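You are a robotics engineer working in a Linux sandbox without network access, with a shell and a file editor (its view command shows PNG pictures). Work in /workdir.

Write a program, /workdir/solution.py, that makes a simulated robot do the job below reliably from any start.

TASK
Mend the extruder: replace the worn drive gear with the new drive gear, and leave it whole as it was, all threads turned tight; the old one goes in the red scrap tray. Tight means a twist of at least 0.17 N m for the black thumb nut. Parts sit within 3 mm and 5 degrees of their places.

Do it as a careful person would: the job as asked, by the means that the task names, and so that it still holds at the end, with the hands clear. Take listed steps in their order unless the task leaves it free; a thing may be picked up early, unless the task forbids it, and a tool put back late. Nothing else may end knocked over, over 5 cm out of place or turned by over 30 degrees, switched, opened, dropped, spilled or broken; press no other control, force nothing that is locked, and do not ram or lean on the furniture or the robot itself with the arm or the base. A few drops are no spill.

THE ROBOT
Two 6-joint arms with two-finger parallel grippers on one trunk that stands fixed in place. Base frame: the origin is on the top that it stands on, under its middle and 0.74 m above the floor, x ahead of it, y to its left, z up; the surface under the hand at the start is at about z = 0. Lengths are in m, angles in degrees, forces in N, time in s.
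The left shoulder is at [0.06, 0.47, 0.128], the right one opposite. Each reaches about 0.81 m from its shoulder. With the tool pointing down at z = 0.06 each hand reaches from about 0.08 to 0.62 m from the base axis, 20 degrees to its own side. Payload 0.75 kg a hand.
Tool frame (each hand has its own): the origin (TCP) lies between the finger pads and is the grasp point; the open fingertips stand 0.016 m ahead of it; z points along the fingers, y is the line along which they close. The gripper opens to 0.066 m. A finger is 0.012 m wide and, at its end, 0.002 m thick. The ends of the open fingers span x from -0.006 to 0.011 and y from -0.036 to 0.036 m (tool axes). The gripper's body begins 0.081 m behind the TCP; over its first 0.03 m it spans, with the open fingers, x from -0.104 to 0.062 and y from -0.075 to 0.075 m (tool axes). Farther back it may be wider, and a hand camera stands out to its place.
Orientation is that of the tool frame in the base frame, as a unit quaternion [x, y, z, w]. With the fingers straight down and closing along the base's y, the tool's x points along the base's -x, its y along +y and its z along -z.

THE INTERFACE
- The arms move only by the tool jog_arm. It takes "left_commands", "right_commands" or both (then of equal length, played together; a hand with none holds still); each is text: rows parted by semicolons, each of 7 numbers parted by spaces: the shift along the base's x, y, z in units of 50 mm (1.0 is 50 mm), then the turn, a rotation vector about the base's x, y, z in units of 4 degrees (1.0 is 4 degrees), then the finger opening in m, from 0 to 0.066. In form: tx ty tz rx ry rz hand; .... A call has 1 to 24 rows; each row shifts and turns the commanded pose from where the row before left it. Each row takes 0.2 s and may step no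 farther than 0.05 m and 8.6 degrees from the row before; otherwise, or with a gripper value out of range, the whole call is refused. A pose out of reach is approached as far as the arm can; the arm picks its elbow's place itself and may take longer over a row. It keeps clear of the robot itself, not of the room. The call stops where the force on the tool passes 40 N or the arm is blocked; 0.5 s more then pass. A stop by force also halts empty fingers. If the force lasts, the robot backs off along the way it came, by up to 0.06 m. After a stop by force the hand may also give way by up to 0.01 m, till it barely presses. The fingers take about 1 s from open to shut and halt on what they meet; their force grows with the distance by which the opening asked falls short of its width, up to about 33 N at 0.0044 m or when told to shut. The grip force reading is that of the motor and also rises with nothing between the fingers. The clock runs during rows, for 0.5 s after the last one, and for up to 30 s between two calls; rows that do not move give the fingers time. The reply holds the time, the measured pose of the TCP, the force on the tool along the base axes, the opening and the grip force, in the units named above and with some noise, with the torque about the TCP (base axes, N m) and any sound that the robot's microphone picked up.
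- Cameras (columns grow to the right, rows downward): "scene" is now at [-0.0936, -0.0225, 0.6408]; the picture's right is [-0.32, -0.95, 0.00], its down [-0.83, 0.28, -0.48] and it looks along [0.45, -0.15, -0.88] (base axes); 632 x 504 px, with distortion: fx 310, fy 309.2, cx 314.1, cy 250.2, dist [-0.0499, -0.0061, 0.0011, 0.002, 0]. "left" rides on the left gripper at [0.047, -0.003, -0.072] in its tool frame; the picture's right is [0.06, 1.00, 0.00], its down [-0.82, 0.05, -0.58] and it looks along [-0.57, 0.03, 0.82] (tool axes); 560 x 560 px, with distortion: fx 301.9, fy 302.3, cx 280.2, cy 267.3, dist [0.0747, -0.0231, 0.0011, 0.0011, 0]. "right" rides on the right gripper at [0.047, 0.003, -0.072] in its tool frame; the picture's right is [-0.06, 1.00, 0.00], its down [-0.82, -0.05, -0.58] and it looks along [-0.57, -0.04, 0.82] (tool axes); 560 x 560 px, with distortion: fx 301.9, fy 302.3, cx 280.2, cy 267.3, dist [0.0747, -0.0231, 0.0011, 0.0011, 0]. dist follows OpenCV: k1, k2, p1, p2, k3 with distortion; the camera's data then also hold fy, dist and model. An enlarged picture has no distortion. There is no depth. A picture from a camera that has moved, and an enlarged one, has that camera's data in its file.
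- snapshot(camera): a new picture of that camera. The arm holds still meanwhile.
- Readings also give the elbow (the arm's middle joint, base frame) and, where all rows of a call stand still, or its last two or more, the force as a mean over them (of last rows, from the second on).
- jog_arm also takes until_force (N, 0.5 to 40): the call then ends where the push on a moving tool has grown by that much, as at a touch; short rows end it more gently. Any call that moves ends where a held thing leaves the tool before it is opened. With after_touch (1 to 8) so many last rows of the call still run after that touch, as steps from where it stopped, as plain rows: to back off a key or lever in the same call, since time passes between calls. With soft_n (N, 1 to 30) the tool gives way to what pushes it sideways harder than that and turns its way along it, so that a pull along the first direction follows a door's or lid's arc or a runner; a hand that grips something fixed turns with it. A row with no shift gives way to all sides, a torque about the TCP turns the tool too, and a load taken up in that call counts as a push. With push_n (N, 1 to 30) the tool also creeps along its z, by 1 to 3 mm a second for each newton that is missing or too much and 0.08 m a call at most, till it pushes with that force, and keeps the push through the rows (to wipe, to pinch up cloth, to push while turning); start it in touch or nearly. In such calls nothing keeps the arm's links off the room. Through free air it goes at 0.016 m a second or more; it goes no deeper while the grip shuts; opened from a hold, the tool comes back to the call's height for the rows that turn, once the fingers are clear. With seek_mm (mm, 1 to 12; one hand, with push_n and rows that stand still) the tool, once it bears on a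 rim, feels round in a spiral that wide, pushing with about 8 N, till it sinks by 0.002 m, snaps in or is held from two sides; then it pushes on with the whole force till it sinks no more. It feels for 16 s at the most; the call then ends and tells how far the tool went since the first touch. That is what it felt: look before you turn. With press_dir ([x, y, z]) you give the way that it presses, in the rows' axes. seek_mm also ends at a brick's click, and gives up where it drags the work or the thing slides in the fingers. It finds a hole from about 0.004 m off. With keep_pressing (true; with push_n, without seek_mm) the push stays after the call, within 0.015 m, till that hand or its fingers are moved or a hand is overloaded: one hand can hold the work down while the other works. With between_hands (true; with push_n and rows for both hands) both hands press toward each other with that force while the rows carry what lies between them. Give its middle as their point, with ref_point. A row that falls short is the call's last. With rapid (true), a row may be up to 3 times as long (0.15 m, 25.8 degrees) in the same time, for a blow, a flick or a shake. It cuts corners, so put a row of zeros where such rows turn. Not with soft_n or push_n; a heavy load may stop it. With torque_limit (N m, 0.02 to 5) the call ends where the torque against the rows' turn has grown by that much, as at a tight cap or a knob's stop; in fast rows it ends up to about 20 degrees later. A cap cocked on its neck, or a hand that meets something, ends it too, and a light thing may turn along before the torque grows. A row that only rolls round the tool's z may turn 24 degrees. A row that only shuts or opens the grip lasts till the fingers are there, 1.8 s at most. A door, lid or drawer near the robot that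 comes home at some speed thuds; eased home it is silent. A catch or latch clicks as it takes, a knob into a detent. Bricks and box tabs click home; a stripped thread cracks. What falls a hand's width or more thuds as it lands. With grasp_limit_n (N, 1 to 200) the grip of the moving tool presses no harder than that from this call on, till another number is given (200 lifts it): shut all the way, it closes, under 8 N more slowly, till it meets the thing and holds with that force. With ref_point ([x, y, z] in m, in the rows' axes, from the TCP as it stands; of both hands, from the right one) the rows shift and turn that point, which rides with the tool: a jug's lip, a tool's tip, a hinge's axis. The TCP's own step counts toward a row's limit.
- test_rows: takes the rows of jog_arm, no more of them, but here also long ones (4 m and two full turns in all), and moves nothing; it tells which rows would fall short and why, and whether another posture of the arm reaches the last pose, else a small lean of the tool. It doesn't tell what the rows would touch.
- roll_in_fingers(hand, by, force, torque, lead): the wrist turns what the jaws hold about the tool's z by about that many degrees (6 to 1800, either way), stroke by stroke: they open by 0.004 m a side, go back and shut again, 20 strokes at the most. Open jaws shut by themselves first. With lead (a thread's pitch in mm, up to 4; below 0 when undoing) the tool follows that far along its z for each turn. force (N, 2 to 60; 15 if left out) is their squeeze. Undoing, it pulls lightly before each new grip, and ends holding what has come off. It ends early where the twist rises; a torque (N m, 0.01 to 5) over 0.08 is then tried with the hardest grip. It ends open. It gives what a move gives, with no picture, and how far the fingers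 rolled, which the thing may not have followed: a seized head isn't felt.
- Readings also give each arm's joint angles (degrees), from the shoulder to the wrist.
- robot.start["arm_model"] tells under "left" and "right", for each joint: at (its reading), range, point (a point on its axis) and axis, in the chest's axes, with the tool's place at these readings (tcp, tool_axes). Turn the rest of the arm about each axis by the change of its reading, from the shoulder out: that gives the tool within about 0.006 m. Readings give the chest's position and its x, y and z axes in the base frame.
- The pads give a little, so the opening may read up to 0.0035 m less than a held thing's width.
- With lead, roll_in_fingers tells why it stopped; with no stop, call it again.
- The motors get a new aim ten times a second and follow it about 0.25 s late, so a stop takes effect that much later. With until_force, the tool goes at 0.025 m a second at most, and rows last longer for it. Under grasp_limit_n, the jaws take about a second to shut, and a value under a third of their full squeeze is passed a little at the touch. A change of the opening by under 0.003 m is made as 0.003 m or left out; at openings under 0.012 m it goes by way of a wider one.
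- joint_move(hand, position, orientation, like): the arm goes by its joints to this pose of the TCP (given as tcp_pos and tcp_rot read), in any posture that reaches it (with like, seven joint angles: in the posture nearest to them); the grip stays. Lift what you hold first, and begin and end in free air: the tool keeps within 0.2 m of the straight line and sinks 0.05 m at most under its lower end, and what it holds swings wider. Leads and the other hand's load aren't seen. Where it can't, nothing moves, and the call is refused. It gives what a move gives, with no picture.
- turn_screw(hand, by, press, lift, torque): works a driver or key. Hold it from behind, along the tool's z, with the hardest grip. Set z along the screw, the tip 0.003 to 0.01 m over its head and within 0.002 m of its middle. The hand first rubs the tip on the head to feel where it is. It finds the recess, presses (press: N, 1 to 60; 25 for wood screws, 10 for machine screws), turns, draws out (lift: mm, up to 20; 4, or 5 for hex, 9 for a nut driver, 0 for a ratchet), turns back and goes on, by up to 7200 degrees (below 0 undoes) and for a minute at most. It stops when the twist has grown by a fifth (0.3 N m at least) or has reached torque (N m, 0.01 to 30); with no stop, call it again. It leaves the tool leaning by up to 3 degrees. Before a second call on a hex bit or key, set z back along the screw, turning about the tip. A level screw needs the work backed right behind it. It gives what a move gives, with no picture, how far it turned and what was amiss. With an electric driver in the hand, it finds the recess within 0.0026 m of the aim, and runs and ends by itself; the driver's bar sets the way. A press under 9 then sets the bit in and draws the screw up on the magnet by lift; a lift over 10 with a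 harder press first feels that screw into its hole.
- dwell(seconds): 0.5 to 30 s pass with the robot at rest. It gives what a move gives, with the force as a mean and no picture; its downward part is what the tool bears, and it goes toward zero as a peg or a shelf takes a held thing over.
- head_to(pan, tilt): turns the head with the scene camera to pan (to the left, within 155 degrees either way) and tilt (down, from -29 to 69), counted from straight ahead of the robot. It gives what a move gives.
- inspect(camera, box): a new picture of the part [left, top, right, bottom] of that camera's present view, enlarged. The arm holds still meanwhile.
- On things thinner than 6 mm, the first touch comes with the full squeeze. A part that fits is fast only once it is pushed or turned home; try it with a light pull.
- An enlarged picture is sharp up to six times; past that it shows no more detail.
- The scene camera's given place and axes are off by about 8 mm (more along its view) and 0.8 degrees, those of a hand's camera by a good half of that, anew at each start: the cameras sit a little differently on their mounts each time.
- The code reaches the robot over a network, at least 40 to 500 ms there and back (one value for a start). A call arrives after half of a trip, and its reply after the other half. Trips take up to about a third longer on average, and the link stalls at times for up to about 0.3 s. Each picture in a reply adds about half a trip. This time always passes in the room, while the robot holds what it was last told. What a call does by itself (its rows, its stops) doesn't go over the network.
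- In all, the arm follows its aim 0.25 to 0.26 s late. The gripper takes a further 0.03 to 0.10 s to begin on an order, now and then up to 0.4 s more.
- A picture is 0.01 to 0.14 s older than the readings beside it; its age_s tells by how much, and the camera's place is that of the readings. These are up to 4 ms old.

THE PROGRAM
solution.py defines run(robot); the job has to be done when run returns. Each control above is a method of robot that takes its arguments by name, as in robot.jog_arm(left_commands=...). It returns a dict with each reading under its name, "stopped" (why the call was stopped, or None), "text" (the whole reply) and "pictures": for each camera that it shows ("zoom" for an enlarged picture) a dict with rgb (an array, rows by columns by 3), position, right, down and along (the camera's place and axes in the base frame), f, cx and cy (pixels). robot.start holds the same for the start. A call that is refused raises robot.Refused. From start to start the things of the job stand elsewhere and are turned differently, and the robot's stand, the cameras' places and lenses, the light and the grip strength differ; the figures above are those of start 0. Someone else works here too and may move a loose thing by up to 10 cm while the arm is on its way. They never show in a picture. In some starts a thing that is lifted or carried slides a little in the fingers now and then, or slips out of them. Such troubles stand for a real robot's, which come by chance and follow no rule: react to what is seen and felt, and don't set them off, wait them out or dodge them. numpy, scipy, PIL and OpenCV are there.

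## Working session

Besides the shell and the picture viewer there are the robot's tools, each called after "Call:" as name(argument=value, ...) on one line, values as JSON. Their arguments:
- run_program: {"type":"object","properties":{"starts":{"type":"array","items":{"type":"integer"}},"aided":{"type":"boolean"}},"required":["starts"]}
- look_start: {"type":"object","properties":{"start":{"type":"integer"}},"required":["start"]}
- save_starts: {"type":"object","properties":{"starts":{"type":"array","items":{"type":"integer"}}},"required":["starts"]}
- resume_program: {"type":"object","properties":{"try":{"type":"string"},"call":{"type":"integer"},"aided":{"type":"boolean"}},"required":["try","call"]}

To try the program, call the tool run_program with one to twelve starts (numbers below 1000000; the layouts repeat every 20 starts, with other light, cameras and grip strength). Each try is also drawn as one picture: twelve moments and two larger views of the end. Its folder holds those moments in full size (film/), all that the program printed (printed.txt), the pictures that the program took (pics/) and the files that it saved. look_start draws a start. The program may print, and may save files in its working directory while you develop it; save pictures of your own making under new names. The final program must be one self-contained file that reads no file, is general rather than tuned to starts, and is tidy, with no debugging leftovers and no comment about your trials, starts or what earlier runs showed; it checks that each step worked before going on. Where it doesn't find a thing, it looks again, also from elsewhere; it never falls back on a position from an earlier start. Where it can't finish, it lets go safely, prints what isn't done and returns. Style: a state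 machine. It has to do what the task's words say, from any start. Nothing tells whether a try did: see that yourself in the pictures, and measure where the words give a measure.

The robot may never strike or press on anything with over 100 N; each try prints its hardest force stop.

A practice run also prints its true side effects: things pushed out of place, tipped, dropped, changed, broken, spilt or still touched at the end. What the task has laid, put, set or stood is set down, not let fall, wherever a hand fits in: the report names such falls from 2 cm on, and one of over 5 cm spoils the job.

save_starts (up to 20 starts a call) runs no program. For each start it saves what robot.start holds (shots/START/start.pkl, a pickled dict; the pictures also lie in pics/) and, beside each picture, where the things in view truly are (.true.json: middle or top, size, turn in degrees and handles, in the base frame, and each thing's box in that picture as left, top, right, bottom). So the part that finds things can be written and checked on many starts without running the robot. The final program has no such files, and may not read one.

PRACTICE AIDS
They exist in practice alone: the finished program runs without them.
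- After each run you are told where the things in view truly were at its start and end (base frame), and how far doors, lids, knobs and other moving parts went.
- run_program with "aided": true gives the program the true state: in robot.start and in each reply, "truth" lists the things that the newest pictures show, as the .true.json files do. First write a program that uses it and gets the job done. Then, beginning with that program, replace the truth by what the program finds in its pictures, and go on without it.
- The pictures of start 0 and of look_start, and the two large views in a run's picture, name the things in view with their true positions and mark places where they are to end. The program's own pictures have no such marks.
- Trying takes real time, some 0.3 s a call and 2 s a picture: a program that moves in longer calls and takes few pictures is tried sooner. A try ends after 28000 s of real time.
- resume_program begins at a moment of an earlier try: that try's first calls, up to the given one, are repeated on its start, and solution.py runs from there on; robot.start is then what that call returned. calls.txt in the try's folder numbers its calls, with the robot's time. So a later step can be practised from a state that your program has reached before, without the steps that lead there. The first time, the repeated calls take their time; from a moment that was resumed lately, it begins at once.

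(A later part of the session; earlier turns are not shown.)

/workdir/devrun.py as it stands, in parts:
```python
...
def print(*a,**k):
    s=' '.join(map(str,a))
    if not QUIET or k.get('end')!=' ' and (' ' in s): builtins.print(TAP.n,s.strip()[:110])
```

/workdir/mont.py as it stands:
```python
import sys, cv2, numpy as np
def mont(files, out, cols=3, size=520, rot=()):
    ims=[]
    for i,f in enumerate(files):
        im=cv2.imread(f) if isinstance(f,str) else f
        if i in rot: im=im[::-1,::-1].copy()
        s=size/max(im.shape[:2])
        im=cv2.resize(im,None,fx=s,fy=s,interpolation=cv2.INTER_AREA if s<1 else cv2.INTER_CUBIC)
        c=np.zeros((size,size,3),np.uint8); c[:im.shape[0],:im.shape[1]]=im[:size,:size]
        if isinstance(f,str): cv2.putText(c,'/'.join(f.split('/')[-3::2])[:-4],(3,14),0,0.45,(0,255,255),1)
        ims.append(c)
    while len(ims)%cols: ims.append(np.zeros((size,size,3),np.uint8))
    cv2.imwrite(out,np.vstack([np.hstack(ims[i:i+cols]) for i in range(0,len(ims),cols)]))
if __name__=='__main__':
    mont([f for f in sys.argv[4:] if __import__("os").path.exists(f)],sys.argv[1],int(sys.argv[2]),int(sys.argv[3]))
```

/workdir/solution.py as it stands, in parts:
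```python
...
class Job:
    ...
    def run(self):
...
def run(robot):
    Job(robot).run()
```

Call:
run_program(starts=[140,141,142,143,144,145,146,147,148,149])

```text
start 140: the program ran to its end; ended at 768 s after 444 calls; force stops 0; side effects: none; picture: runs/082_start140/film.png
truly, at the start (base frame, m): extruder middle [0.32, 0.005, 0.051], turned -112.0 degrees; new drive gear middle [0.305, 0.196, 0.016], turned -65.0 degrees; extruder cover middle [0.32, 0.005, 0.084], turned -112.0 degrees; black thumb nut middle [0.311, -0.017, 0.096], turned -112.0 degrees; scrap top [0.274, -0.19, 0.004], turned -75.0 degrees; blue parts tray middle [0.305, 0.196, 0.006], turned -65.0 degrees; red scrap tray middle [0.274, -0.19, 0.013], turned -75.0 degrees; extruder leaflet middle [0.529, 0.02, 0.133], turned -91.0 degrees; teal refill coil middle [0.5, 0.42, 0.018], turned -172.0 degrees
truly, at the end (base frame, m): extruder middle [0.319, 0.002, 0.051], turned -112.0 degrees; new drive gear middle [0.319, 0.002, 0.068], turned -62.0 degrees; extruder cover middle [0.319, 0.002, 0.084], turned -112.0 degrees; black thumb nut middle [0.31, -0.02, 0.096], turned -14.0 degrees; worn drive gear middle [0.272, -0.191, 0.014], turned -120.0 degrees; scrap top [0.274, -0.19, 0.004], turned -75.0 degrees; blue parts tray middle [0.306, 0.196, 0.006], turned -65.0 degrees; red scrap tray middle [0.274, -0.19, 0.013], turned -75.0 degrees; teal refill coil middle [0.5, 0.42, 0.018], turned -172.0 degrees; extruder leaflet middle [0.529, 0.02, 0.133], turned -91.0 degrees
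survey
unscrew
park
take_off
park
take_off
scrap
pick_up
fit
pick_up
fit
pick_up
fit
tighten
  twist on the nut: 0.38 N m
check
the extruder is mended

start 141: the program ran to its end; ended at 921 s after 470 calls; force stops 0; side effects: none; picture: runs/082_start141/film.png
truly, at the start (base frame, m): extruder middle [0.238, 0.0, 0.051], turned -96.0 degrees; new drive gear middle [0.234, 0.17, 0.016], turned -86.0 degrees; extruder cover middle [0.238, 0.0, 0.084], turned -96.0 degrees; black thumb nut middle [0.236, -0.024, 0.096], turned -96.0 degrees; scrap top [0.24, -0.185, 0.004], turned -105.0 degrees; extruder leaflet middle [0.476, -0.072, 0.133], turned -90.0 degrees; red scrap tray middle [0.24, -0.185, 0.013], turned -105.0 degrees; blue parts tray middle [0.234, 0.17, 0.006], turned -86.0 degrees; teal refill coil middle [0.45, 0.42, 0.018], turned -172.0 degrees
truly, at the end (base frame, m): extruder middle [0.238, -0.003, 0.051], turned -98.0 degrees; new drive gear middle [0.239, -0.003, 0.068], turned -67.0 degrees; extruder cover middle [0.239, -0.003, 0.084], turned -98.0 degrees; black thumb nut middle [0.235, -0.027, 0.096], turned -17.0 degrees; worn drive gear middle [0.242, -0.18, 0.014], turned -105.0 degrees; scrap top [0.24, -0.185, 0.004], turned -105.0 degrees; red scrap tray middle [0.24, -0.185, 0.013], turned -105.0 degrees; teal refill coil middle [0.45, 0.42, 0.018], turned -172.0 degrees; blue parts tray middle [0.236, 0.168, 0.006], turned -86.0 degrees; extruder leaflet middle [0.476, -0.072, 0.133], turned -90.0 degrees
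survey
unscrew
park
take_off
park
take_off
scrap
pick_up
pick_up
fit
pick_up
  the cover is missing
survey
search
pick_up
  the right arm was stopped: stopped in row 6 (right hand): the held thing left the tool; the commanded pose is now the measured one
regroup
  the cover is missing
survey
search
pick_up
fit
pick_up
fit
tighten
  twist on the nut: 0.38 N m
check
the extruder is mended

start 142: the program ran to its end; ended at 802 s after 414 calls; force stops 0; side effects: none; picture: runs/082_start142/film.png
truly, at the start (base frame, m): extruder middle [0.366, -0.007, 0.051], turned -63.0 degrees; new drive gear middle [0.348, 0.146, 0.016], turned -88.0 degrees; extruder cover middle [0.366, -0.007, 0.084], turned -63.0 degrees; black thumb nut middle [0.377, -0.028, 0.096], turned -63.0 degrees; scrap top [0.319, -0.178, 0.004], turned -84.0 degrees; red scrap tray middle [0.319, -0.178, 0.013], turned -84.0 degrees; blue parts tray middle [0.348, 0.146, 0.006], turned -88.0 degrees; extruder leaflet middle [0.581, -0.024, 0.133], turned -93.0 degrees; teal refill coil middle [0.55, 0.42, 0.018], turned -172.0 degrees
truly, at the end (base frame, m): extruder middle [0.365, -0.011, 0.051], turned -67.0 degrees; new drive gear middle [0.365, -0.011, 0.068], turned -53.0 degrees; extruder cover middle [0.365, -0.011, 0.084], turned -67.0 degrees; black thumb nut middle [0.374, -0.033, 0.096], turned 176.0 degrees; worn drive gear middle [0.318, -0.178, 0.014], turned -100.0 degrees; scrap top [0.319, -0.178, 0.004], turned -84.0 degrees; red scrap tray middle [0.319, -0.178, 0.013], turned -84.0 degrees; blue parts tray middle [0.348, 0.146, 0.006], turned -88.0 degrees; teal refill coil middle [0.55, 0.42, 0.018], turned -172.0 degrees; extruder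 leaflet middle [0.581, -0.024, 0.133], turned -93.0 degrees
survey
unscrew
park
take_off
park
take_off
scrap
pick_up
fit
pick_up
fit
pick_up
fit
tighten
  twist on the nut: 0.38 N m
check
the extruder is mended

start 143: the program ran to its end; ended at 769 s after 407 calls; force stops 0; side effects: none; picture: runs/082_start143/film.png
truly, at the start (base frame, m): extruder middle [0.206, 0.026, 0.051], turned -148.0 degrees; new drive gear middle [0.25, 0.196, 0.016], turned -100.0 degrees; extruder cover middle [0.206, 0.026, 0.084], turned -148.0 degrees; black thumb nut middle [0.186, 0.013, 0.096], turned -148.0 degrees; scrap top [0.224, -0.176, 0.004], turned -67.0 degrees; extruder leaflet middle [0.458, -0.1, 0.133], turned -88.0 degrees; blue parts tray middle [0.25, 0.196, 0.006], turned -100.0 degrees; red scrap tray middle [0.224, -0.176, 0.013], turned -67.0 degrees; teal refill coil middle [0.45, 0.42, 0.018], turned -172.0 degrees
truly, at the end (base frame, m): extruder middle [0.202, 0.025, 0.051], turned -148.0 degrees; new drive gear middle [0.202, 0.025, 0.068], turned -107.0 degrees; extruder cover middle [0.202, 0.025, 0.084], turned -147.0 degrees; black thumb nut middle [0.182, 0.012, 0.096], turned 29.0 degrees; worn drive gear middle [0.223, -0.177, 0.014], turned -151.0 degrees; scrap top [0.224, -0.176, 0.004], turned -67.0 degrees; blue parts tray middle [0.249, 0.196, 0.006], turned -100.0 degrees; red scrap tray middle [0.224, -0.176, 0.013], turned -67.0 degrees; teal refill coil middle [0.45, 0.42, 0.018], turned -172.0 degrees; extruder leaflet middle [0.458, -0.1, 0.133], turned -88.0 degrees
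survey
unscrew
park
take_off
park
take_off
scrap
pick_up
fit
pick_up
fit
pick_up
fit
tighten
  twist on the nut: 0.38 N m
check
the extruder is mended

start 144: the program ran to its end; ended at 922 s after 434 calls; force stops 0; side effects: none; picture: runs/082_start144/film.png
truly, at the start (base frame, m): extruder middle [0.289, 0.04, 0.051], turned -96.0 degrees; new drive gear middle [0.231, 0.191, 0.016], turned -104.0 degrees; extruder cover middle [0.289, 0.04, 0.084], turned -96.0 degrees; black thumb nut middle [0.287, 0.016, 0.096], turned -96.0 degrees; scrap top [0.221, -0.168, 0.004], turned -84.0 degrees; extruder leaflet middle [0.483, -0.015, 0.133], turned -83.0 degrees; red scrap tray middle [0.221, -0.168, 0.013], turned -84.0 degrees; blue parts tray middle [0.231, 0.191, 0.006], turned -104.0 degrees; teal refill coil middle [0.45, 0.42, 0.018], turned -172.0 degrees
truly, at the end (base frame, m): extruder middle [0.285, 0.042, 0.051], turned -100.0 degrees; new drive gear middle [0.285, 0.042, 0.068], turned -53.0 degrees; extruder cover middle [0.285, 0.042, 0.084], turned -100.0 degrees; black thumb nut middle [0.281, 0.018, 0.096], turned -129.0 degrees; worn drive gear middle [0.221, -0.168, 0.014], turned -108.0 degrees; scrap top [0.221, -0.168, 0.004], turned -84.0 degrees; blue parts tray middle [0.234, 0.189, 0.006], turned -104.0 degrees; teal refill coil middle [0.45, 0.42, 0.018], turned -172.0 degrees; red scrap tray middle [0.221, -0.168, 0.013], turned -84.0 degrees; extruder leaflet middle [0.483, -0.015, 0.133], turned -83.0 degrees
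survey
unscrew
park
take_off
park
take_off
scrap
pick_up
fit
pick_up
fit
pick_up
fit
tighten
  twist on the nut: 0.38 N m
check
the extruder is mended

start 145: the program ran to its end; ended at 890 s after 440 calls; force stops 0; side effects: none; picture: runs/082_start145/film.png
truly, at the start (base frame, m): extruder middle [0.281, 0.001, 0.051], turned -47.0 degrees; new drive gear middle [0.273, 0.191, 0.016], turned -110.0 degrees; extruder cover middle [0.281, 0.001, 0.084], turned -47.0 degrees; black thumb nut middle [0.298, -0.016, 0.096], turned -47.0 degrees; scrap top [0.289, -0.216, 0.004], turned -88.0 degrees; red scrap tray middle [0.289, -0.216, 0.013], turned -88.0 degrees; extruder leaflet middle [0.539, -0.108, 0.133], turned -94.0 degrees; blue parts tray middle [0.273, 0.191, 0.006], turned -110.0 degrees; teal refill coil middle [0.5, 0.37, 0.018], turned -172.0 degrees
truly, at the end (base frame, m): extruder middle [0.28, -0.004, 0.051], turned -51.0 degrees; new drive gear middle [0.28, -0.004, 0.068], turned 39.0 degrees; extruder cover middle [0.28, -0.004, 0.084], turned -51.0 degrees; black thumb nut middle [0.295, -0.023, 0.096], turned 15.0 degrees; worn drive gear middle [0.288, -0.217, 0.014], turned -103.0 degrees; scrap top [0.289, -0.216, 0.004], turned -88.0 degrees; red scrap tray middle [0.289, -0.216, 0.013], turned -88.0 degrees; blue parts tray middle [0.272, 0.191, 0.006], turned -110.0 degrees; teal refill coil middle [0.5, 0.37, 0.018], turned -172.0 degrees; extruder leaflet middle [0.539, -0.108, 0.133], turned -94.0 degrees
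survey
unscrew
park
take_off
park
take_off
scrap
pick_up
fit
pick_up
fit
pick_up
fit
tighten
  twist on the nut: 0.42 N m
check
the extruder is mended

start 146: the program ran to its end; ended at 732 s after 400 calls; force stops 0; side effects: none; picture: runs/082_start146/film.png
truly, at the start (base frame, m): extruder middle [0.259, 0.061, 0.051], turned -62.0 degrees; new drive gear middle [0.302, 0.235, 0.016], turned -59.0 degrees; extruder cover middle [0.259, 0.061, 0.084], turned -62.0 degrees; black thumb nut middle [0.271, 0.04, 0.096], turned -62.0 degrees; scrap top [0.276, -0.123, 0.004], turned -111.0 degrees; blue parts tray middle [0.302, 0.235, 0.006], turned -59.0 degrees; red scrap tray middle [0.276, -0.123, 0.013], turned -111.0 degrees; extruder leaflet middle [0.513, 0.001, 0.133], turned -90.0 degrees; teal refill coil middle [0.5, 0.47, 0.018], turned -172.0 degrees
truly, at the end (base frame, m): extruder middle [0.259, 0.061, 0.051], turned -62.0 degrees; new drive gear middle [0.259, 0.061, 0.068], turned -9.0 degrees; extruder cover middle [0.259, 0.061, 0.084], turned -62.0 degrees; black thumb nut middle [0.271, 0.04, 0.096], turned 6.0 degrees; worn drive gear middle [0.276, -0.123, 0.014], turned -105.0 degrees; scrap top [0.276, -0.123, 0.004], turned -111.0 degrees; blue parts tray middle [0.302, 0.235, 0.006], turned -59.0 degrees; red scrap tray middle [0.276, -0.123, 0.013], turned -111.0 degrees; teal refill coil middle [0.5, 0.47, 0.018], turned -172.0 degrees; extruder leaflet middle [0.513, 0.001, 0.133], turned -90.0 degrees
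survey
unscrew
park
take_off
park
take_off
scrap
pick_up
fit
pick_up
fit
pick_up
fit
tighten
  twist on the nut: 0.39 N m
check
the extruder is mended

start 147: the program ran to its end; ended at 723 s after 421 calls; force stops 0; side effects: none; picture: runs/082_start147/film.png
truly, at the start (base frame, m): extruder middle [0.286, -0.042, 0.051], turned -124.0 degrees; new drive gear middle [0.3, 0.194, 0.016], turned -74.0 degrees; extruder cover middle [0.286, -0.042, 0.084], turned -124.0 degrees; black thumb nut middle [0.273, -0.062, 0.096], turned -124.0 degrees; scrap top [0.275, -0.232, 0.004], turned -100.0 degrees; red scrap tray middle [0.275, -0.232, 0.013], turned -100.0 degrees; blue parts tray middle [0.3, 0.194, 0.006], turned -74.0 degrees; extruder leaflet middle [0.527, -0.075, 0.133], turned -86.0 degrees; teal refill coil middle [0.5, 0.37, 0.018], turned -172.0 degrees
truly, at the end (base frame, m): extruder middle [0.286, -0.042, 0.051], turned -124.0 degrees; new drive gear middle [0.286, -0.043, 0.068], turned -38.0 degrees; extruder cover middle [0.286, -0.042, 0.084], turned -124.0 degrees; black thumb nut middle [0.272, -0.062, 0.096], turned 108.0 degrees; worn drive gear middle [0.278, -0.233, 0.014], turned -135.0 degrees; scrap top [0.275, -0.232, 0.004], turned -100.0 degrees; red scrap tray middle [0.275, -0.232, 0.013], turned -100.0 degrees; blue parts tray middle [0.3, 0.193, 0.006], turned -74.0 degrees; teal refill coil middle [0.5, 0.37, 0.018], turned -172.0 degrees; extruder leaflet middle [0.527, -0.075, 0.133], turned -86.0 degrees
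survey
unscrew
park
take_off
park
take_off
scrap
pick_up
fit
pick_up
fit
pick_up
  the thumb nut is missing
survey
search
pick_up
fit
tighten
  twist on the nut: 0.42 N m
check
the extruder is mended

start 148: the program ran to its end; ended at 922 s after 435 calls; force stops 0; side effects: none; picture: runs/082_start148/film.png
truly, at the start (base frame, m): extruder middle [0.309, -0.068, 0.051], turned -118.0 degrees; new drive gear middle [0.282, 0.184, 0.016], turned -81.0 degrees; extruder cover middle [0.309, -0.068, 0.084], turned -118.0 degrees; black thumb nut middle [0.298, -0.089, 0.096], turned -118.0 degrees; scrap top [0.294, -0.224, 0.004], turned -95.0 degrees; red scrap tray middle [0.294, -0.224, 0.013], turned -95.0 degrees; extruder leaflet middle [0.531, -0.121, 0.133], turned -91.0 degrees; blue parts tray middle [0.282, 0.184, 0.006], turned -81.0 degrees; teal refill coil middle [0.5, 0.37, 0.018], turned -172.0 degrees
truly, at the end (base frame, m): extruder middle [0.309, -0.068, 0.051], turned -118.0 degrees; new drive gear middle [0.309, -0.068, 0.068], turned -13.0 degrees; extruder cover middle [0.309, -0.067, 0.084], turned -118.0 degrees; black thumb nut middle [0.298, -0.089, 0.096], turned 101.0 degrees; worn drive gear middle [0.294, -0.225, 0.014], turned -134.0 degrees; scrap top [0.294, -0.224, 0.004], turned -95.0 degrees; red scrap tray middle [0.294, -0.224, 0.013], turned -95.0 degrees; blue parts tray middle [0.282, 0.184, 0.006], turned -81.0 degrees; teal refill coil middle [0.5, 0.37, 0.018], turned -172.0 degrees; extruder leaflet middle [0.531, -0.121, 0.133], turned -91.0 degrees
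survey
unscrew
park
take_off
park
take_off
scrap
pick_up
pick_up
fit
pick_up
fit
pick_up
  the thumb nut is missing
survey
search
pick_up
fit
tighten
  twist on the nut: 0.41 N m
check
the extruder is mended

start 149: the program ran to its end; ended at 905 s after 516 calls; force stops 0; side effects: none; picture: runs/082_start149/film.png
truly, at the start (base frame, m): extruder middle [0.144, 0.003, 0.051], turned -136.0 degrees; new drive gear middle [0.223, 0.225, 0.016], turned -112.0 degrees; extruder cover middle [0.144, 0.003, 0.084], turned -136.0 degrees; black thumb nut middle [0.127, -0.013, 0.096], turned -136.0 degrees; scrap top [0.229, -0.192, 0.004], turned -90.0 degrees; extruder leaflet middle [0.482, 0.056, 0.133], turned -93.0 degrees; red scrap tray middle [0.229, -0.192, 0.013], turned -90.0 degrees; blue parts tray middle [0.223, 0.225, 0.006], turned -112.0 degrees; teal refill coil middle [0.45, 0.42, 0.018], turned -172.0 degrees
truly, at the end (base frame, m): extruder middle [0.143, 0.001, 0.051], turned -139.0 degrees; extruder cover middle [0.143, 0.001, 0.084], turned -139.0 degrees; black thumb nut middle [0.125, -0.014, 0.096], turned -179.0 degrees; worn drive gear middle [0.228, -0.192, 0.014], turned -152.0 degrees; scrap top [0.229, -0.192, 0.004], turned -90.0 degrees; blue parts tray middle [0.223, 0.225, 0.006], turned -112.0 degrees; red scrap tray middle [0.229, -0.192, 0.013], turned -90.0 degrees; teal refill coil middle [0.45, 0.42, 0.018], turned -172.0 degrees; extruder leaflet middle [0.482, 0.056, 0.133], turned -93.0 degrees
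survey
unscrew
park
take_off
park
take_off
scrap
pick_up
fit
pick_up
fit
pick_up
fit
tighten
  twist on the nut: 0.39 N m
check
the extruder is mended
```

```bash
cd /workdir; md5sum solution.py; python3 - <<'E'
import glob,subprocess
out=[]
for s in (141,147,148):
    L=sorted(glob.glob(f'runs/082_start{s}/pics/*.png'))
    for i,f in enumerate(L):
        if f.endswith('_scene.png') and int(f.split('/')[-1][:3])>20: out+=[L[i-1],f]
L=sorted(glob.glob('runs/082_start149/pics/*.png'))
import cv2,numpy as np
def gold(f):
    b,g,r=np.moveaxis(cv2.imread(f).astype(float),2,0);return ((r>1.8*b+20)&(g>1.5*b+15)&(g>.7*r)).mean()
G=[f for f in L if gold(f)>.004 and 'zoom' in f]
out+=G[-2:]+[L[-1],'runs/082_start149/film/'+sorted(glob.os.listdir('runs/082_start149/film'))[-1]]
print(out);subprocess.run(['python3','mont.py','tmp/m.png','4','340',*out])
E
```

```text
39f05dfc4f990fa61225aecd52c5ba11  solution.py
['runs/082_start141/pics/283_zoom.png', 'runs/082_start141/pics/288_scene.png', 'runs/082_start141/pics/297_zoom.png', 'runs/082_start141/pics/307_scene.png', 'runs/082_start147/pics/306_zoom.png', 'runs/082_start147/pics/311_scene.png', 'runs/082_start148/pics/329_zoom.png', 'runs/082_start148/pics/334_scene.png', 'runs/082_start149/pics/356_zoom.png', 'runs/082_start149/pics/357_zoom.png', 'runs/082_start149/pics/567_zoom.png', 'runs/082_start149/film/11_905s.png']
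```

View /workdir/tmp/m.png

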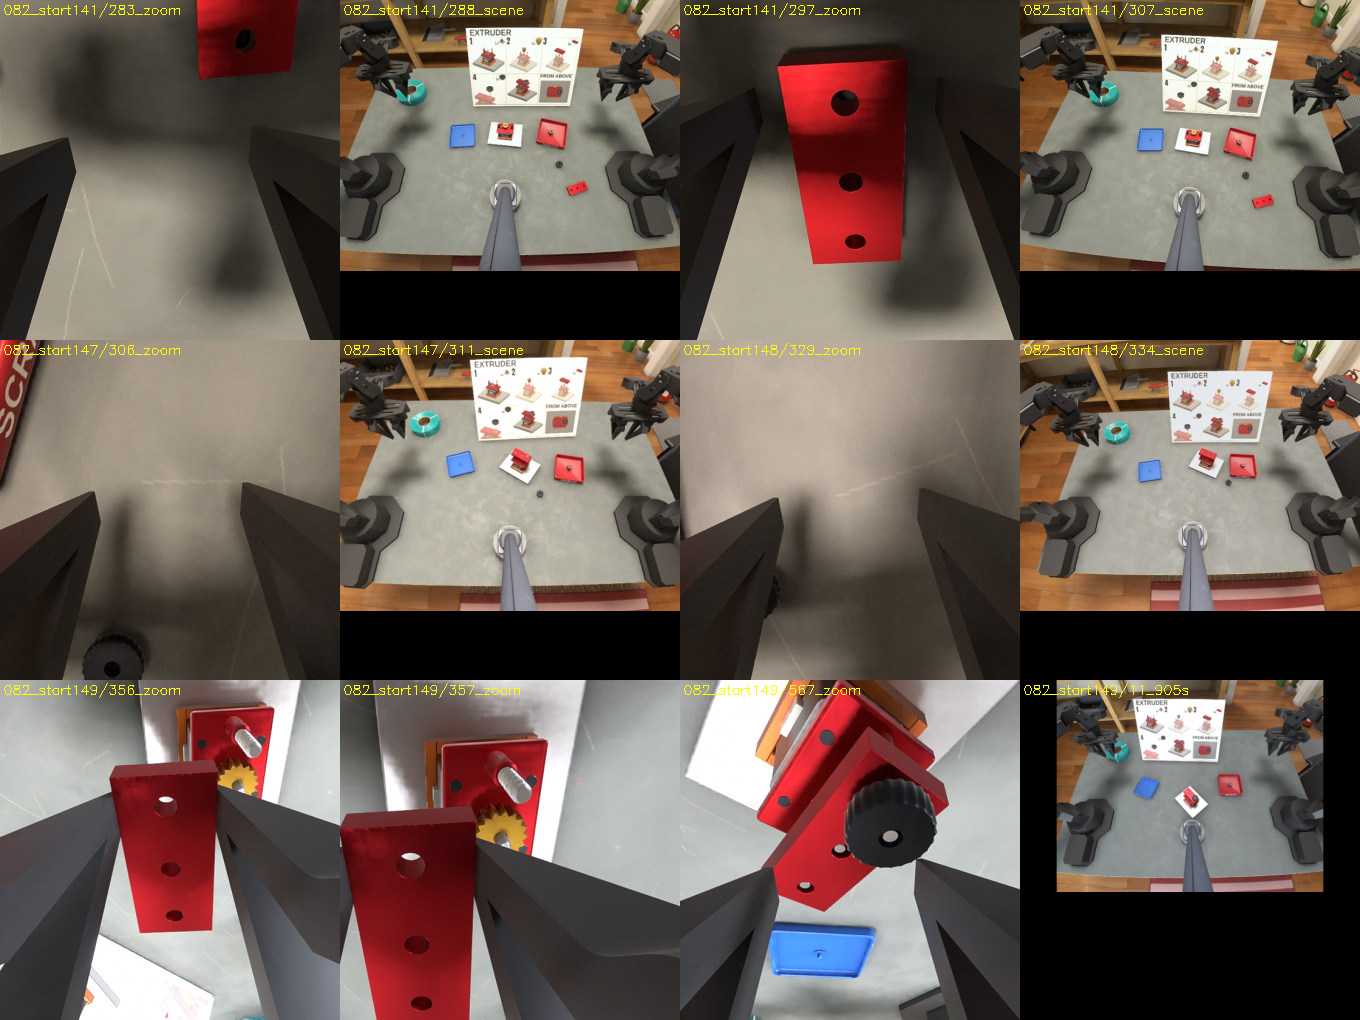

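Call:
run_program(starts=[150,151,152,153,154,155,156,157,158,159])

```text
start 150: the program ran to its end; ended at 735 s after 411 calls; force stops 0; side effects: none; picture: runs/083_start150/film.png
truly, at the start (base frame, m): extruder middle [0.266, -0.017, 0.051], turned -138.0 degrees; new drive gear middle [0.288, 0.181, 0.016], turned -89.0 degrees; extruder cover middle [0.266, -0.017, 0.084], turned -138.0 degrees; black thumb nut middle [0.248, -0.033, 0.096], turned -138.0 degrees; scrap top [0.279, -0.228, 0.004], turned -60.0 degrees; red scrap tray middle [0.279, -0.228, 0.013], turned -60.0 degrees; extruder leaflet middle [0.525, -0.134, 0.133], turned -84.0 degrees; blue parts tray middle [0.288, 0.181, 0.006], turned -89.0 degrees; teal refill coil middle [0.5, 0.37, 0.018], turned -172.0 degrees
truly, at the end (base frame, m): extruder middle [0.264, -0.018, 0.051], turned -136.0 degrees; new drive gear middle [0.264, -0.018, 0.068], turned -67.0 degrees; extruder cover middle [0.264, -0.017, 0.084], turned -136.0 degrees; black thumb nut middle [0.246, -0.034, 0.096], turned -156.0 degrees; worn drive gear middle [0.279, -0.228, 0.014], turned -150.0 degrees; scrap top [0.279, -0.228, 0.004], turned -60.0 degrees; red scrap tray middle [0.279, -0.228, 0.013], turned -60.0 degrees; blue parts tray middle [0.289, 0.18, 0.006], turned -89.0 degrees; teal refill coil middle [0.5, 0.37, 0.018], turned -172.0 degrees; extruder leaflet middle [0.525, -0.134, 0.133], turned -84.0 degrees
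survey
unscrew
park
take_off
park
take_off
scrap
pick_up
fit
pick_up
fit
pick_up
fit
tighten
  twist on the nut: 0.40 N m
check
the extruder is mended

start 151: the program ran to its end; ended at 906 s after 449 calls; force stops 0; side effects: none; picture: runs/083_start151/film.png
truly, at the start (base frame, m): extruder middle [0.289, 0.093, 0.051], turned -81.0 degrees; new drive gear middle [0.255, 0.25, 0.016], turned -96.0 degrees; extruder cover middle [0.289, 0.093, 0.084], turned -81.0 degrees; black thumb nut middle [0.293, 0.07, 0.096], turned -81.0 degrees; scrap top [0.219, -0.136, 0.004], turned -96.0 degrees; extruder leaflet middle [0.487, 0.078, 0.133], turned -85.0 degrees; blue parts tray middle [0.255, 0.25, 0.006], turned -96.0 degrees; red scrap tray middle [0.219, -0.136, 0.013], turned -96.0 degrees; teal refill coil middle [0.45, 0.47, 0.018], turned -172.0 degrees
truly, at the end (base frame, m): extruder middle [0.289, 0.093, 0.051], turned -81.0 degrees; extruder cover middle [0.289, 0.093, 0.084], turned -81.0 degrees; black thumb nut middle [0.293, 0.07, 0.096], turned -88.0 degrees; worn drive gear middle [0.219, -0.134, 0.014], turned -151.0 degrees; scrap top [0.219, -0.136, 0.004], turned -96.0 degrees; blue parts tray middle [0.254, 0.251, 0.006], turned -96.0 degrees; teal refill coil middle [0.45, 0.47, 0.018], turned -172.0 degrees; red scrap tray middle [0.219, -0.136, 0.013], turned -96.0 degrees; extruder leaflet middle [0.487, 0.078, 0.133], turned -85.0 degrees
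survey
unscrew
park
take_off
park
take_off
scrap
pick_up
fit
park
pick_up
fit
pick_up
fit
pick_up
fit
tighten
  twist on the nut: 0.38 N m
check
the extruder is mended

start 152: the program ran to its end; ended at 918 s after 419 calls; force stops 0; side effects: none; picture: runs/083_start152/film.png
truly, at the start (base frame, m): extruder middle [0.168, 0.061, 0.051], turned -131.0 degrees; new drive gear middle [0.229, 0.224, 0.016], turned -88.0 degrees; extruder cover middle [0.168, 0.061, 0.084], turned -131.0 degrees; black thumb nut middle [0.152, 0.043, 0.096], turned -131.0 degrees; scrap top [0.222, -0.182, 0.004], turned -126.0 degrees; extruder leaflet middle [0.457, 0.062, 0.133], turned -77.0 degrees; red scrap tray middle [0.222, -0.182, 0.013], turned -126.0 degrees; blue parts tray middle [0.229, 0.224, 0.006], turned -88.0 degrees; teal refill coil middle [0.45, 0.42, 0.018], turned -172.0 degrees
truly, at the end (base frame, m): extruder middle [0.165, 0.063, 0.051], turned -134.0 degrees; new drive gear middle [0.165, 0.062, 0.068], turned 110.0 degrees; extruder cover middle [0.166, 0.062, 0.084], turned -134.0 degrees; black thumb nut middle [0.149, 0.045, 0.096], turned -83.0 degrees; worn drive gear middle [0.221, -0.183, 0.014], turned -151.0 degrees; scrap top [0.222, -0.182, 0.004], turned -126.0 degrees; blue parts tray middle [0.229, 0.223, 0.006], turned -88.0 degrees; red scrap tray middle [0.222, -0.182, 0.013], turned -126.0 degrees; teal refill coil middle [0.45, 0.42, 0.018], turned -172.0 degrees; extruder leaflet middle [0.457, 0.062, 0.133], turned -77.0 degrees
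survey
unscrew
park
take_off
park
take_off
scrap
pick_up
fit
pick_up
  the cover is missing
survey
search
pick_up
fit
pick_up
fit
tighten
  twist on the nut: 0.41 N m
check
the extruder is mended

start 153: the program ran to its end; ended at 766 s after 429 calls; force stops 0; side effects: none; picture: runs/083_start153/film.png
truly, at the start (base frame, m): extruder middle [0.332, -0.001, 0.051], turned -99.0 degrees; new drive gear middle [0.29, 0.156, 0.016], turned -87.0 degrees; extruder cover middle [0.332, -0.001, 0.084], turned -99.0 degrees; black thumb nut middle [0.329, -0.024, 0.096], turned -99.0 degrees; scrap top [0.284, -0.205, 0.004], turned -69.0 degrees; red scrap tray middle [0.284, -0.205, 0.013], turned -69.0 degrees; blue parts tray middle [0.29, 0.156, 0.006], turned -87.0 degrees; extruder leaflet middle [0.536, 0.04, 0.133], turned -85.0 degrees
truly, at the end (base frame, m): extruder middle [0.332, -0.005, 0.051], turned -102.0 degrees; new drive gear middle [0.333, -0.005, 0.068], turned -81.0 degrees; extruder cover middle [0.333, -0.005, 0.084], turned -102.0 degrees; black thumb nut middle [0.327, -0.028, 0.096], turned -5.0 degrees; worn drive gear middle [0.284, -0.205, 0.014], turned -119.0 degrees; scrap top [0.284, -0.205, 0.004], turned -69.0 degrees; red scrap tray middle [0.284, -0.205, 0.013], turned -69.0 degrees; blue parts tray middle [0.29, 0.155, 0.006], turned -87.0 degrees; teal refill coil middle [0.5, 0.42, 0.018], turned -172.0 degrees; extruder leaflet middle [0.536, 0.04, 0.133], turned -85.0 degrees
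survey
unscrew
park
take_off
park
take_off
scrap
pick_up
fit
pick_up
fit
pick_up
fit
tighten
  twist on the nut: 0.38 N m
check
the extruder is mended

start 154: the program ran to its end; ended at 882 s after 451 calls; force stops 0; side effects: none; picture: runs/083_start154/film.png
truly, at the start (base frame, m): extruder middle [0.18, 0.017, 0.051], turned -74.0 degrees; new drive gear middle [0.219, 0.234, 0.016], turned -80.0 degrees; extruder cover middle [0.18, 0.017, 0.084], turned -74.0 degrees; black thumb nut middle [0.187, -0.006, 0.096], turned -74.0 degrees; scrap top [0.23, -0.194, 0.004], turned -85.0 degrees; extruder leaflet middle [0.454, 0.067, 0.133], turned -77.0 degrees; red scrap tray middle [0.23, -0.194, 0.013], turned -85.0 degrees; blue parts tray middle [0.219, 0.234, 0.006], turned -80.0 degrees; teal refill coil middle [0.45, 0.42, 0.018], turned -172.0 degrees
truly, at the end (base frame, m): extruder middle [0.18, 0.013, 0.051], turned -76.0 degrees; new drive gear middle [0.181, 0.013, 0.068], turned 136.0 degrees; extruder cover middle [0.181, 0.013, 0.084], turned -76.0 degrees; black thumb nut middle [0.186, -0.011, 0.096], turned -1.0 degrees; worn drive gear middle [0.231, -0.193, 0.014], turned -85.0 degrees; scrap top [0.23, -0.193, 0.004], turned -85.0 degrees; blue parts tray middle [0.219, 0.234, 0.006], turned -80.0 degrees; red scrap tray middle [0.23, -0.193, 0.013], turned -85.0 degrees; teal refill coil middle [0.45, 0.42, 0.018], turned -172.0 degrees; extruder leaflet middle [0.454, 0.067, 0.133], turned -77.0 degrees
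survey
unscrew
park
take_off
park
take_off
scrap
pick_up
fit
pick_up
fit
pick_up
fit
tighten
  twist on the nut: 0.41 N m
check
the extruder is mended

start 155: the program ran to its end; ended at 766 s after 419 calls; force stops 0; side effects: none; picture: runs/083_start155/film.png
truly, at the start (base frame, m): extruder middle [0.241, -0.02, 0.051], turned -138.0 degrees; new drive gear middle [0.28, 0.188, 0.016], turned -86.0 degrees; extruder cover middle [0.241, -0.02, 0.084], turned -138.0 degrees; black thumb nut middle [0.224, -0.036, 0.096], turned -138.0 degrees; scrap top [0.291, -0.236, 0.004], turned -80.0 degrees; extruder leaflet middle [0.52, 0.007, 0.133], turned -85.0 degrees; blue parts tray middle [0.28, 0.188, 0.006], turned -86.0 degrees; red scrap tray middle [0.291, -0.236, 0.013], turned -80.0 degrees; teal refill coil middle [0.5, 0.37, 0.018], turned -172.0 degrees
truly, at the end (base frame, m): extruder middle [0.24, -0.021, 0.051], turned -136.0 degrees; new drive gear middle [0.24, -0.021, 0.068], turned -131.0 degrees; extruder cover middle [0.24, -0.021, 0.084], turned -135.0 degrees; black thumb nut middle [0.223, -0.038, 0.096], turned 167.0 degrees; worn drive gear middle [0.29, -0.235, 0.014], turned -166.0 degrees; scrap top [0.291, -0.236, 0.004], turned -80.0 degrees; red scrap tray middle [0.291, -0.236, 0.013], turned -80.0 degrees; blue parts tray middle [0.282, 0.189, 0.006], turned -86.0 degrees; teal refill coil middle [0.5, 0.37, 0.018], turned -172.0 degrees; extruder leaflet middle [0.52, 0.007, 0.133], turned -85.0 degrees
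survey
unscrew
park
take_off
park
take_off
scrap
pick_up
pick_up
fit
pick_up
fit
pick_up
fit
tighten
  twist on the nut: 0.41 N m
check
the extruder is mended

start 156: the program ran to its end; ended at 767 s after 441 calls; force stops 0; side effects: none; picture: runs/083_start156/film.png
truly, at the start (base frame, m): extruder middle [0.358, -0.068, 0.051], turned -103.0 degrees; new drive gear middle [0.355, 0.182, 0.016], turned -95.0 degrees; extruder cover middle [0.358, -0.067, 0.084], turned -103.0 degrees; black thumb nut middle [0.353, -0.091, 0.096], turned -103.0 degrees; scrap top [0.353, -0.242, 0.004], turned -79.0 degrees; red scrap tray middle [0.353, -0.242, 0.013], turned -79.0 degrees; blue parts tray middle [0.355, 0.182, 0.006], turned -95.0 degrees; extruder leaflet middle [0.561, 0.005, 0.133], turned -88.0 degrees
truly, at the end (base frame, m): extruder middle [0.358, -0.071, 0.051], turned -107.0 degrees; new drive gear middle [0.358, -0.072, 0.068], turned -82.0 degrees; extruder cover middle [0.358, -0.072, 0.084], turned -107.0 degrees; black thumb nut middle [0.351, -0.094, 0.096], turned -134.0 degrees; worn drive gear middle [0.353, -0.241, 0.014], turned -120.0 degrees; scrap top [0.354, -0.242, 0.004], turned -79.0 degrees; red scrap tray middle [0.354, -0.242, 0.013], turned -79.0 degrees; blue parts tray middle [0.356, 0.181, 0.006], turned -95.0 degrees; teal refill coil middle [0.55, 0.37, 0.018], turned -172.0 degrees
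survey
unscrew
park
take_off
park
take_off
scrap
pick_up
fit
pick_up
fit
pick_up
  the thumb nut is missing
survey
search
pick_up
fit
tighten
  twist on the nut: 0.41 N m
check
the extruder is mended

start 157: the program ran to its end; ended at 857 s after 482 calls; force stops 0; side effects: none; picture: runs/083_start157/film.png
truly, at the start (base frame, m): extruder middle [0.241, 0.015, 0.051], turned -57.0 degrees; new drive gear middle [0.224, 0.215, 0.016], turned -66.0 degrees; extruder cover middle [0.241, 0.015, 0.084], turned -57.0 degrees; black thumb nut middle [0.254, -0.006, 0.096], turned -57.0 degrees; scrap top [0.225, -0.201, 0.004], turned -91.0 degrees; extruder leaflet middle [0.48, 0.096, 0.133], turned -86.0 degrees; red scrap tray middle [0.225, -0.201, 0.013], turned -91.0 degrees; blue parts tray middle [0.224, 0.215, 0.006], turned -66.0 degrees; teal refill coil middle [0.45, 0.42, 0.018], turned -172.0 degrees
truly, at the end (base frame, m): extruder middle [0.239, 0.007, 0.051], turned -62.0 degrees; new drive gear middle [0.239, 0.007, 0.068], turned -135.0 degrees; extruder cover middle [0.239, 0.007, 0.084], turned -62.0 degrees; black thumb nut middle [0.25, -0.014, 0.096], turned 63.0 degrees; worn drive gear middle [0.227, -0.201, 0.014], turned -89.0 degrees; scrap top [0.225, -0.201, 0.004], turned -91.0 degrees; blue parts tray middle [0.224, 0.215, 0.006], turned -66.0 degrees; red scrap tray middle [0.225, -0.201, 0.013], turned -91.0 degrees; teal refill coil middle [0.45, 0.42, 0.018], turned -172.0 degrees; extruder leaflet middle [0.48, 0.096, 0.133], turned -86.0 degrees
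survey
unscrew
park
take_off
park
take_off
scrap
pick_up
pick_up
fit
pick_up
fit
pick_up
fit
tighten
  twist on the nut: 0.40 N m
check
the extruder is mended

start 158: the program ran to its end; ended at 793 s after 433 calls; force stops 0; side effects: none; picture: runs/083_start158/film.png
truly, at the start (base frame, m): extruder middle [0.24, -0.01, 0.051], turned -131.0 degrees; new drive gear middle [0.238, 0.181, 0.016], turned -93.0 degrees; extruder cover middle [0.24, -0.01, 0.084], turned -131.0 degrees; black thumb nut middle [0.224, -0.028, 0.096], turned -131.0 degrees; scrap top [0.25, -0.181, 0.004], turned -90.0 degrees; extruder leaflet middle [0.473, -0.096, 0.133], turned -78.0 degrees; red scrap tray middle [0.25, -0.181, 0.013], turned -90.0 degrees; blue parts tray middle [0.238, 0.181, 0.006], turned -93.0 degrees; teal refill coil middle [0.45, 0.42, 0.018], turned -172.0 degrees
truly, at the end (base frame, m): extruder middle [0.237, -0.01, 0.051], turned -129.0 degrees; new drive gear middle [0.237, -0.011, 0.068], turned 92.0 degrees; extruder cover middle [0.237, -0.01, 0.084], turned -129.0 degrees; black thumb nut middle [0.221, -0.029, 0.096], turned 41.0 degrees; worn drive gear middle [0.251, -0.182, 0.014], turned -135.0 degrees; scrap top [0.251, -0.181, 0.004], turned -90.0 degrees; red scrap tray middle [0.251, -0.181, 0.013], turned -90.0 degrees; blue parts tray middle [0.239, 0.181, 0.006], turned -93.0 degrees; teal refill coil middle [0.45, 0.42, 0.018], turned -172.0 degrees; extruder leaflet middle [0.473, -0.096, 0.133], turned -78.0 degrees
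survey
unscrew
park
take_off
park
take_off
scrap
pick_up
fit
pick_up
fit
pick_up
  the thumb nut is missing
survey
search
pick_up
fit
tighten
  twist on the nut: 0.43 N m
check
the extruder is mended

start 159: the program ran to its end; ended at 782 s after 433 calls; force stops 0; side effects: none; picture: runs/083_start159/film.png
truly, at the start (base frame, m): extruder middle [0.172, 0.021, 0.051], turned -98.0 degrees; new drive gear middle [0.254, 0.217, 0.016], turned -126.0 degrees; extruder cover middle [0.172, 0.021, 0.084], turned -98.0 degrees; black thumb nut middle [0.168, -0.003, 0.096], turned -98.0 degrees; scrap top [0.227, -0.196, 0.004], turned -74.0 degrees; extruder leaflet middle [0.487, -0.055, 0.133], turned -87.0 degrees; red scrap tray middle [0.227, -0.196, 0.013], turned -74.0 degrees; blue parts tray middle [0.254, 0.217, 0.006], turned -126.0 degrees; teal refill coil middle [0.45, 0.42, 0.018], turned -172.0 degrees
truly, at the end (base frame, m): extruder middle [0.173, 0.017, 0.051], turned -101.0 degrees; new drive gear middle [0.173, 0.017, 0.068], turned -77.0 degrees; extruder cover middle [0.173, 0.018, 0.084], turned -101.0 degrees; black thumb nut middle [0.169, -0.006, 0.096], turned 71.0 degrees; worn drive gear middle [0.227, -0.192, 0.014], turned -118.0 degrees; scrap top [0.228, -0.195, 0.004], turned -74.0 degrees; blue parts tray middle [0.255, 0.216, 0.006], turned -126.0 degrees; red scrap tray middle [0.228, -0.195, 0.013], turned -74.0 degrees; teal refill coil middle [0.45, 0.42, 0.018], turned -172.0 degrees; extruder leaflet middle [0.487, -0.055, 0.133], turned -87.0 degrees
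survey
unscrew
park
take_off
park
take_off
scrap
pick_up
pick_up
fit
pick_up
fit
pick_up
fit
tighten
  twist on the nut: 0.42 N m
check
the extruder is mended
```

```bash
cd /workdir; python3 - <<'E'
import glob,subprocess,cv2,numpy as np
L=sorted(glob.glob('runs/083_start151/pics/*_zoom.png'))
def gold(f):
    b,g,r=np.moveaxis(cv2.imread(f).astype(float),2,0);return ((r>1.8*b+20)&(g>1.5*b+15)&(g>.7*r)).mean()
G=[f for f in L if gold(f)>.006 and int(f.split('/')[-1][:3])>150]
print([g.split('/')[-1][:3] for g in G])
out=G[:9]+G[-5:]+[L[-1],sorted(glob.glob('runs/083_start151/film/*'))[-1]]
subprocess.run(['python3','mont.py','tmp/m.png','4','320',*out])
E
md5sum solution.py runs/083_start151/solution.py runs/082_start140/solution.py; grep -h twist runs/08[23]_*/printed.txt | sort | uniq -c
```

```text
['257', '260', '268', '283', '286', '289', '303', '329', '330']
39f05dfc4f990fa61225aecd52c5ba11  solution.py
39f05dfc4f990fa61225aecd52c5ba11  runs/083_start151/solution.py
39f05dfc4f990fa61225aecd52c5ba11  runs/082_start140/solution.py
      7   twist on the nut: 0.38 N m
      2   twist on the nut: 0.39 N m
      2   twist on the nut: 0.40 N m
      5   twist on the nut: 0.41 N m
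      3   twist on the nut: 0.42 N m
      1   twist on the nut: 0.43 N m
```

View /workdir/tmp/m.png

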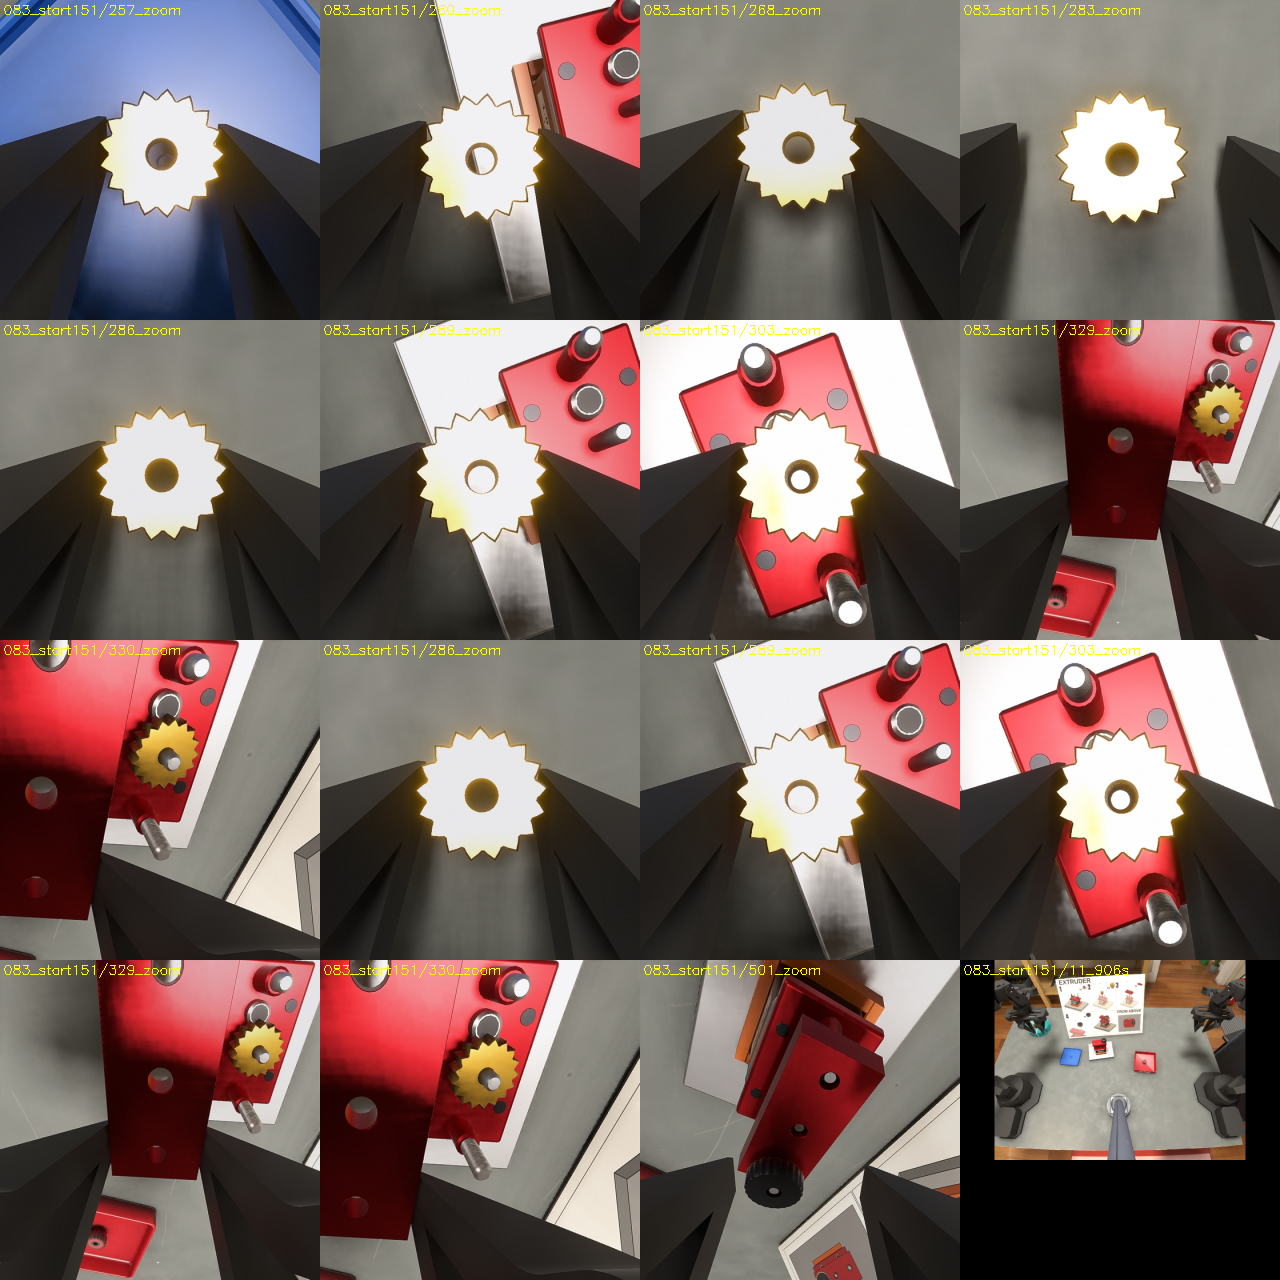

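```bash
cd /workdir && md5sum solution.py tmp/final_v10.py && wc -l solution.py && python3 -m py_compile solution.py && echo ok && grep -n "open(\|np.load\|pickle\|imread\|imwrite\|truth" solution.py | head
```

```text
39f05dfc4f990fa61225aecd52c5ba11  solution.py
39f05dfc4f990fa61225aecd52c5ba11  tmp/final_v10.py
1936 solution.py
ok
```

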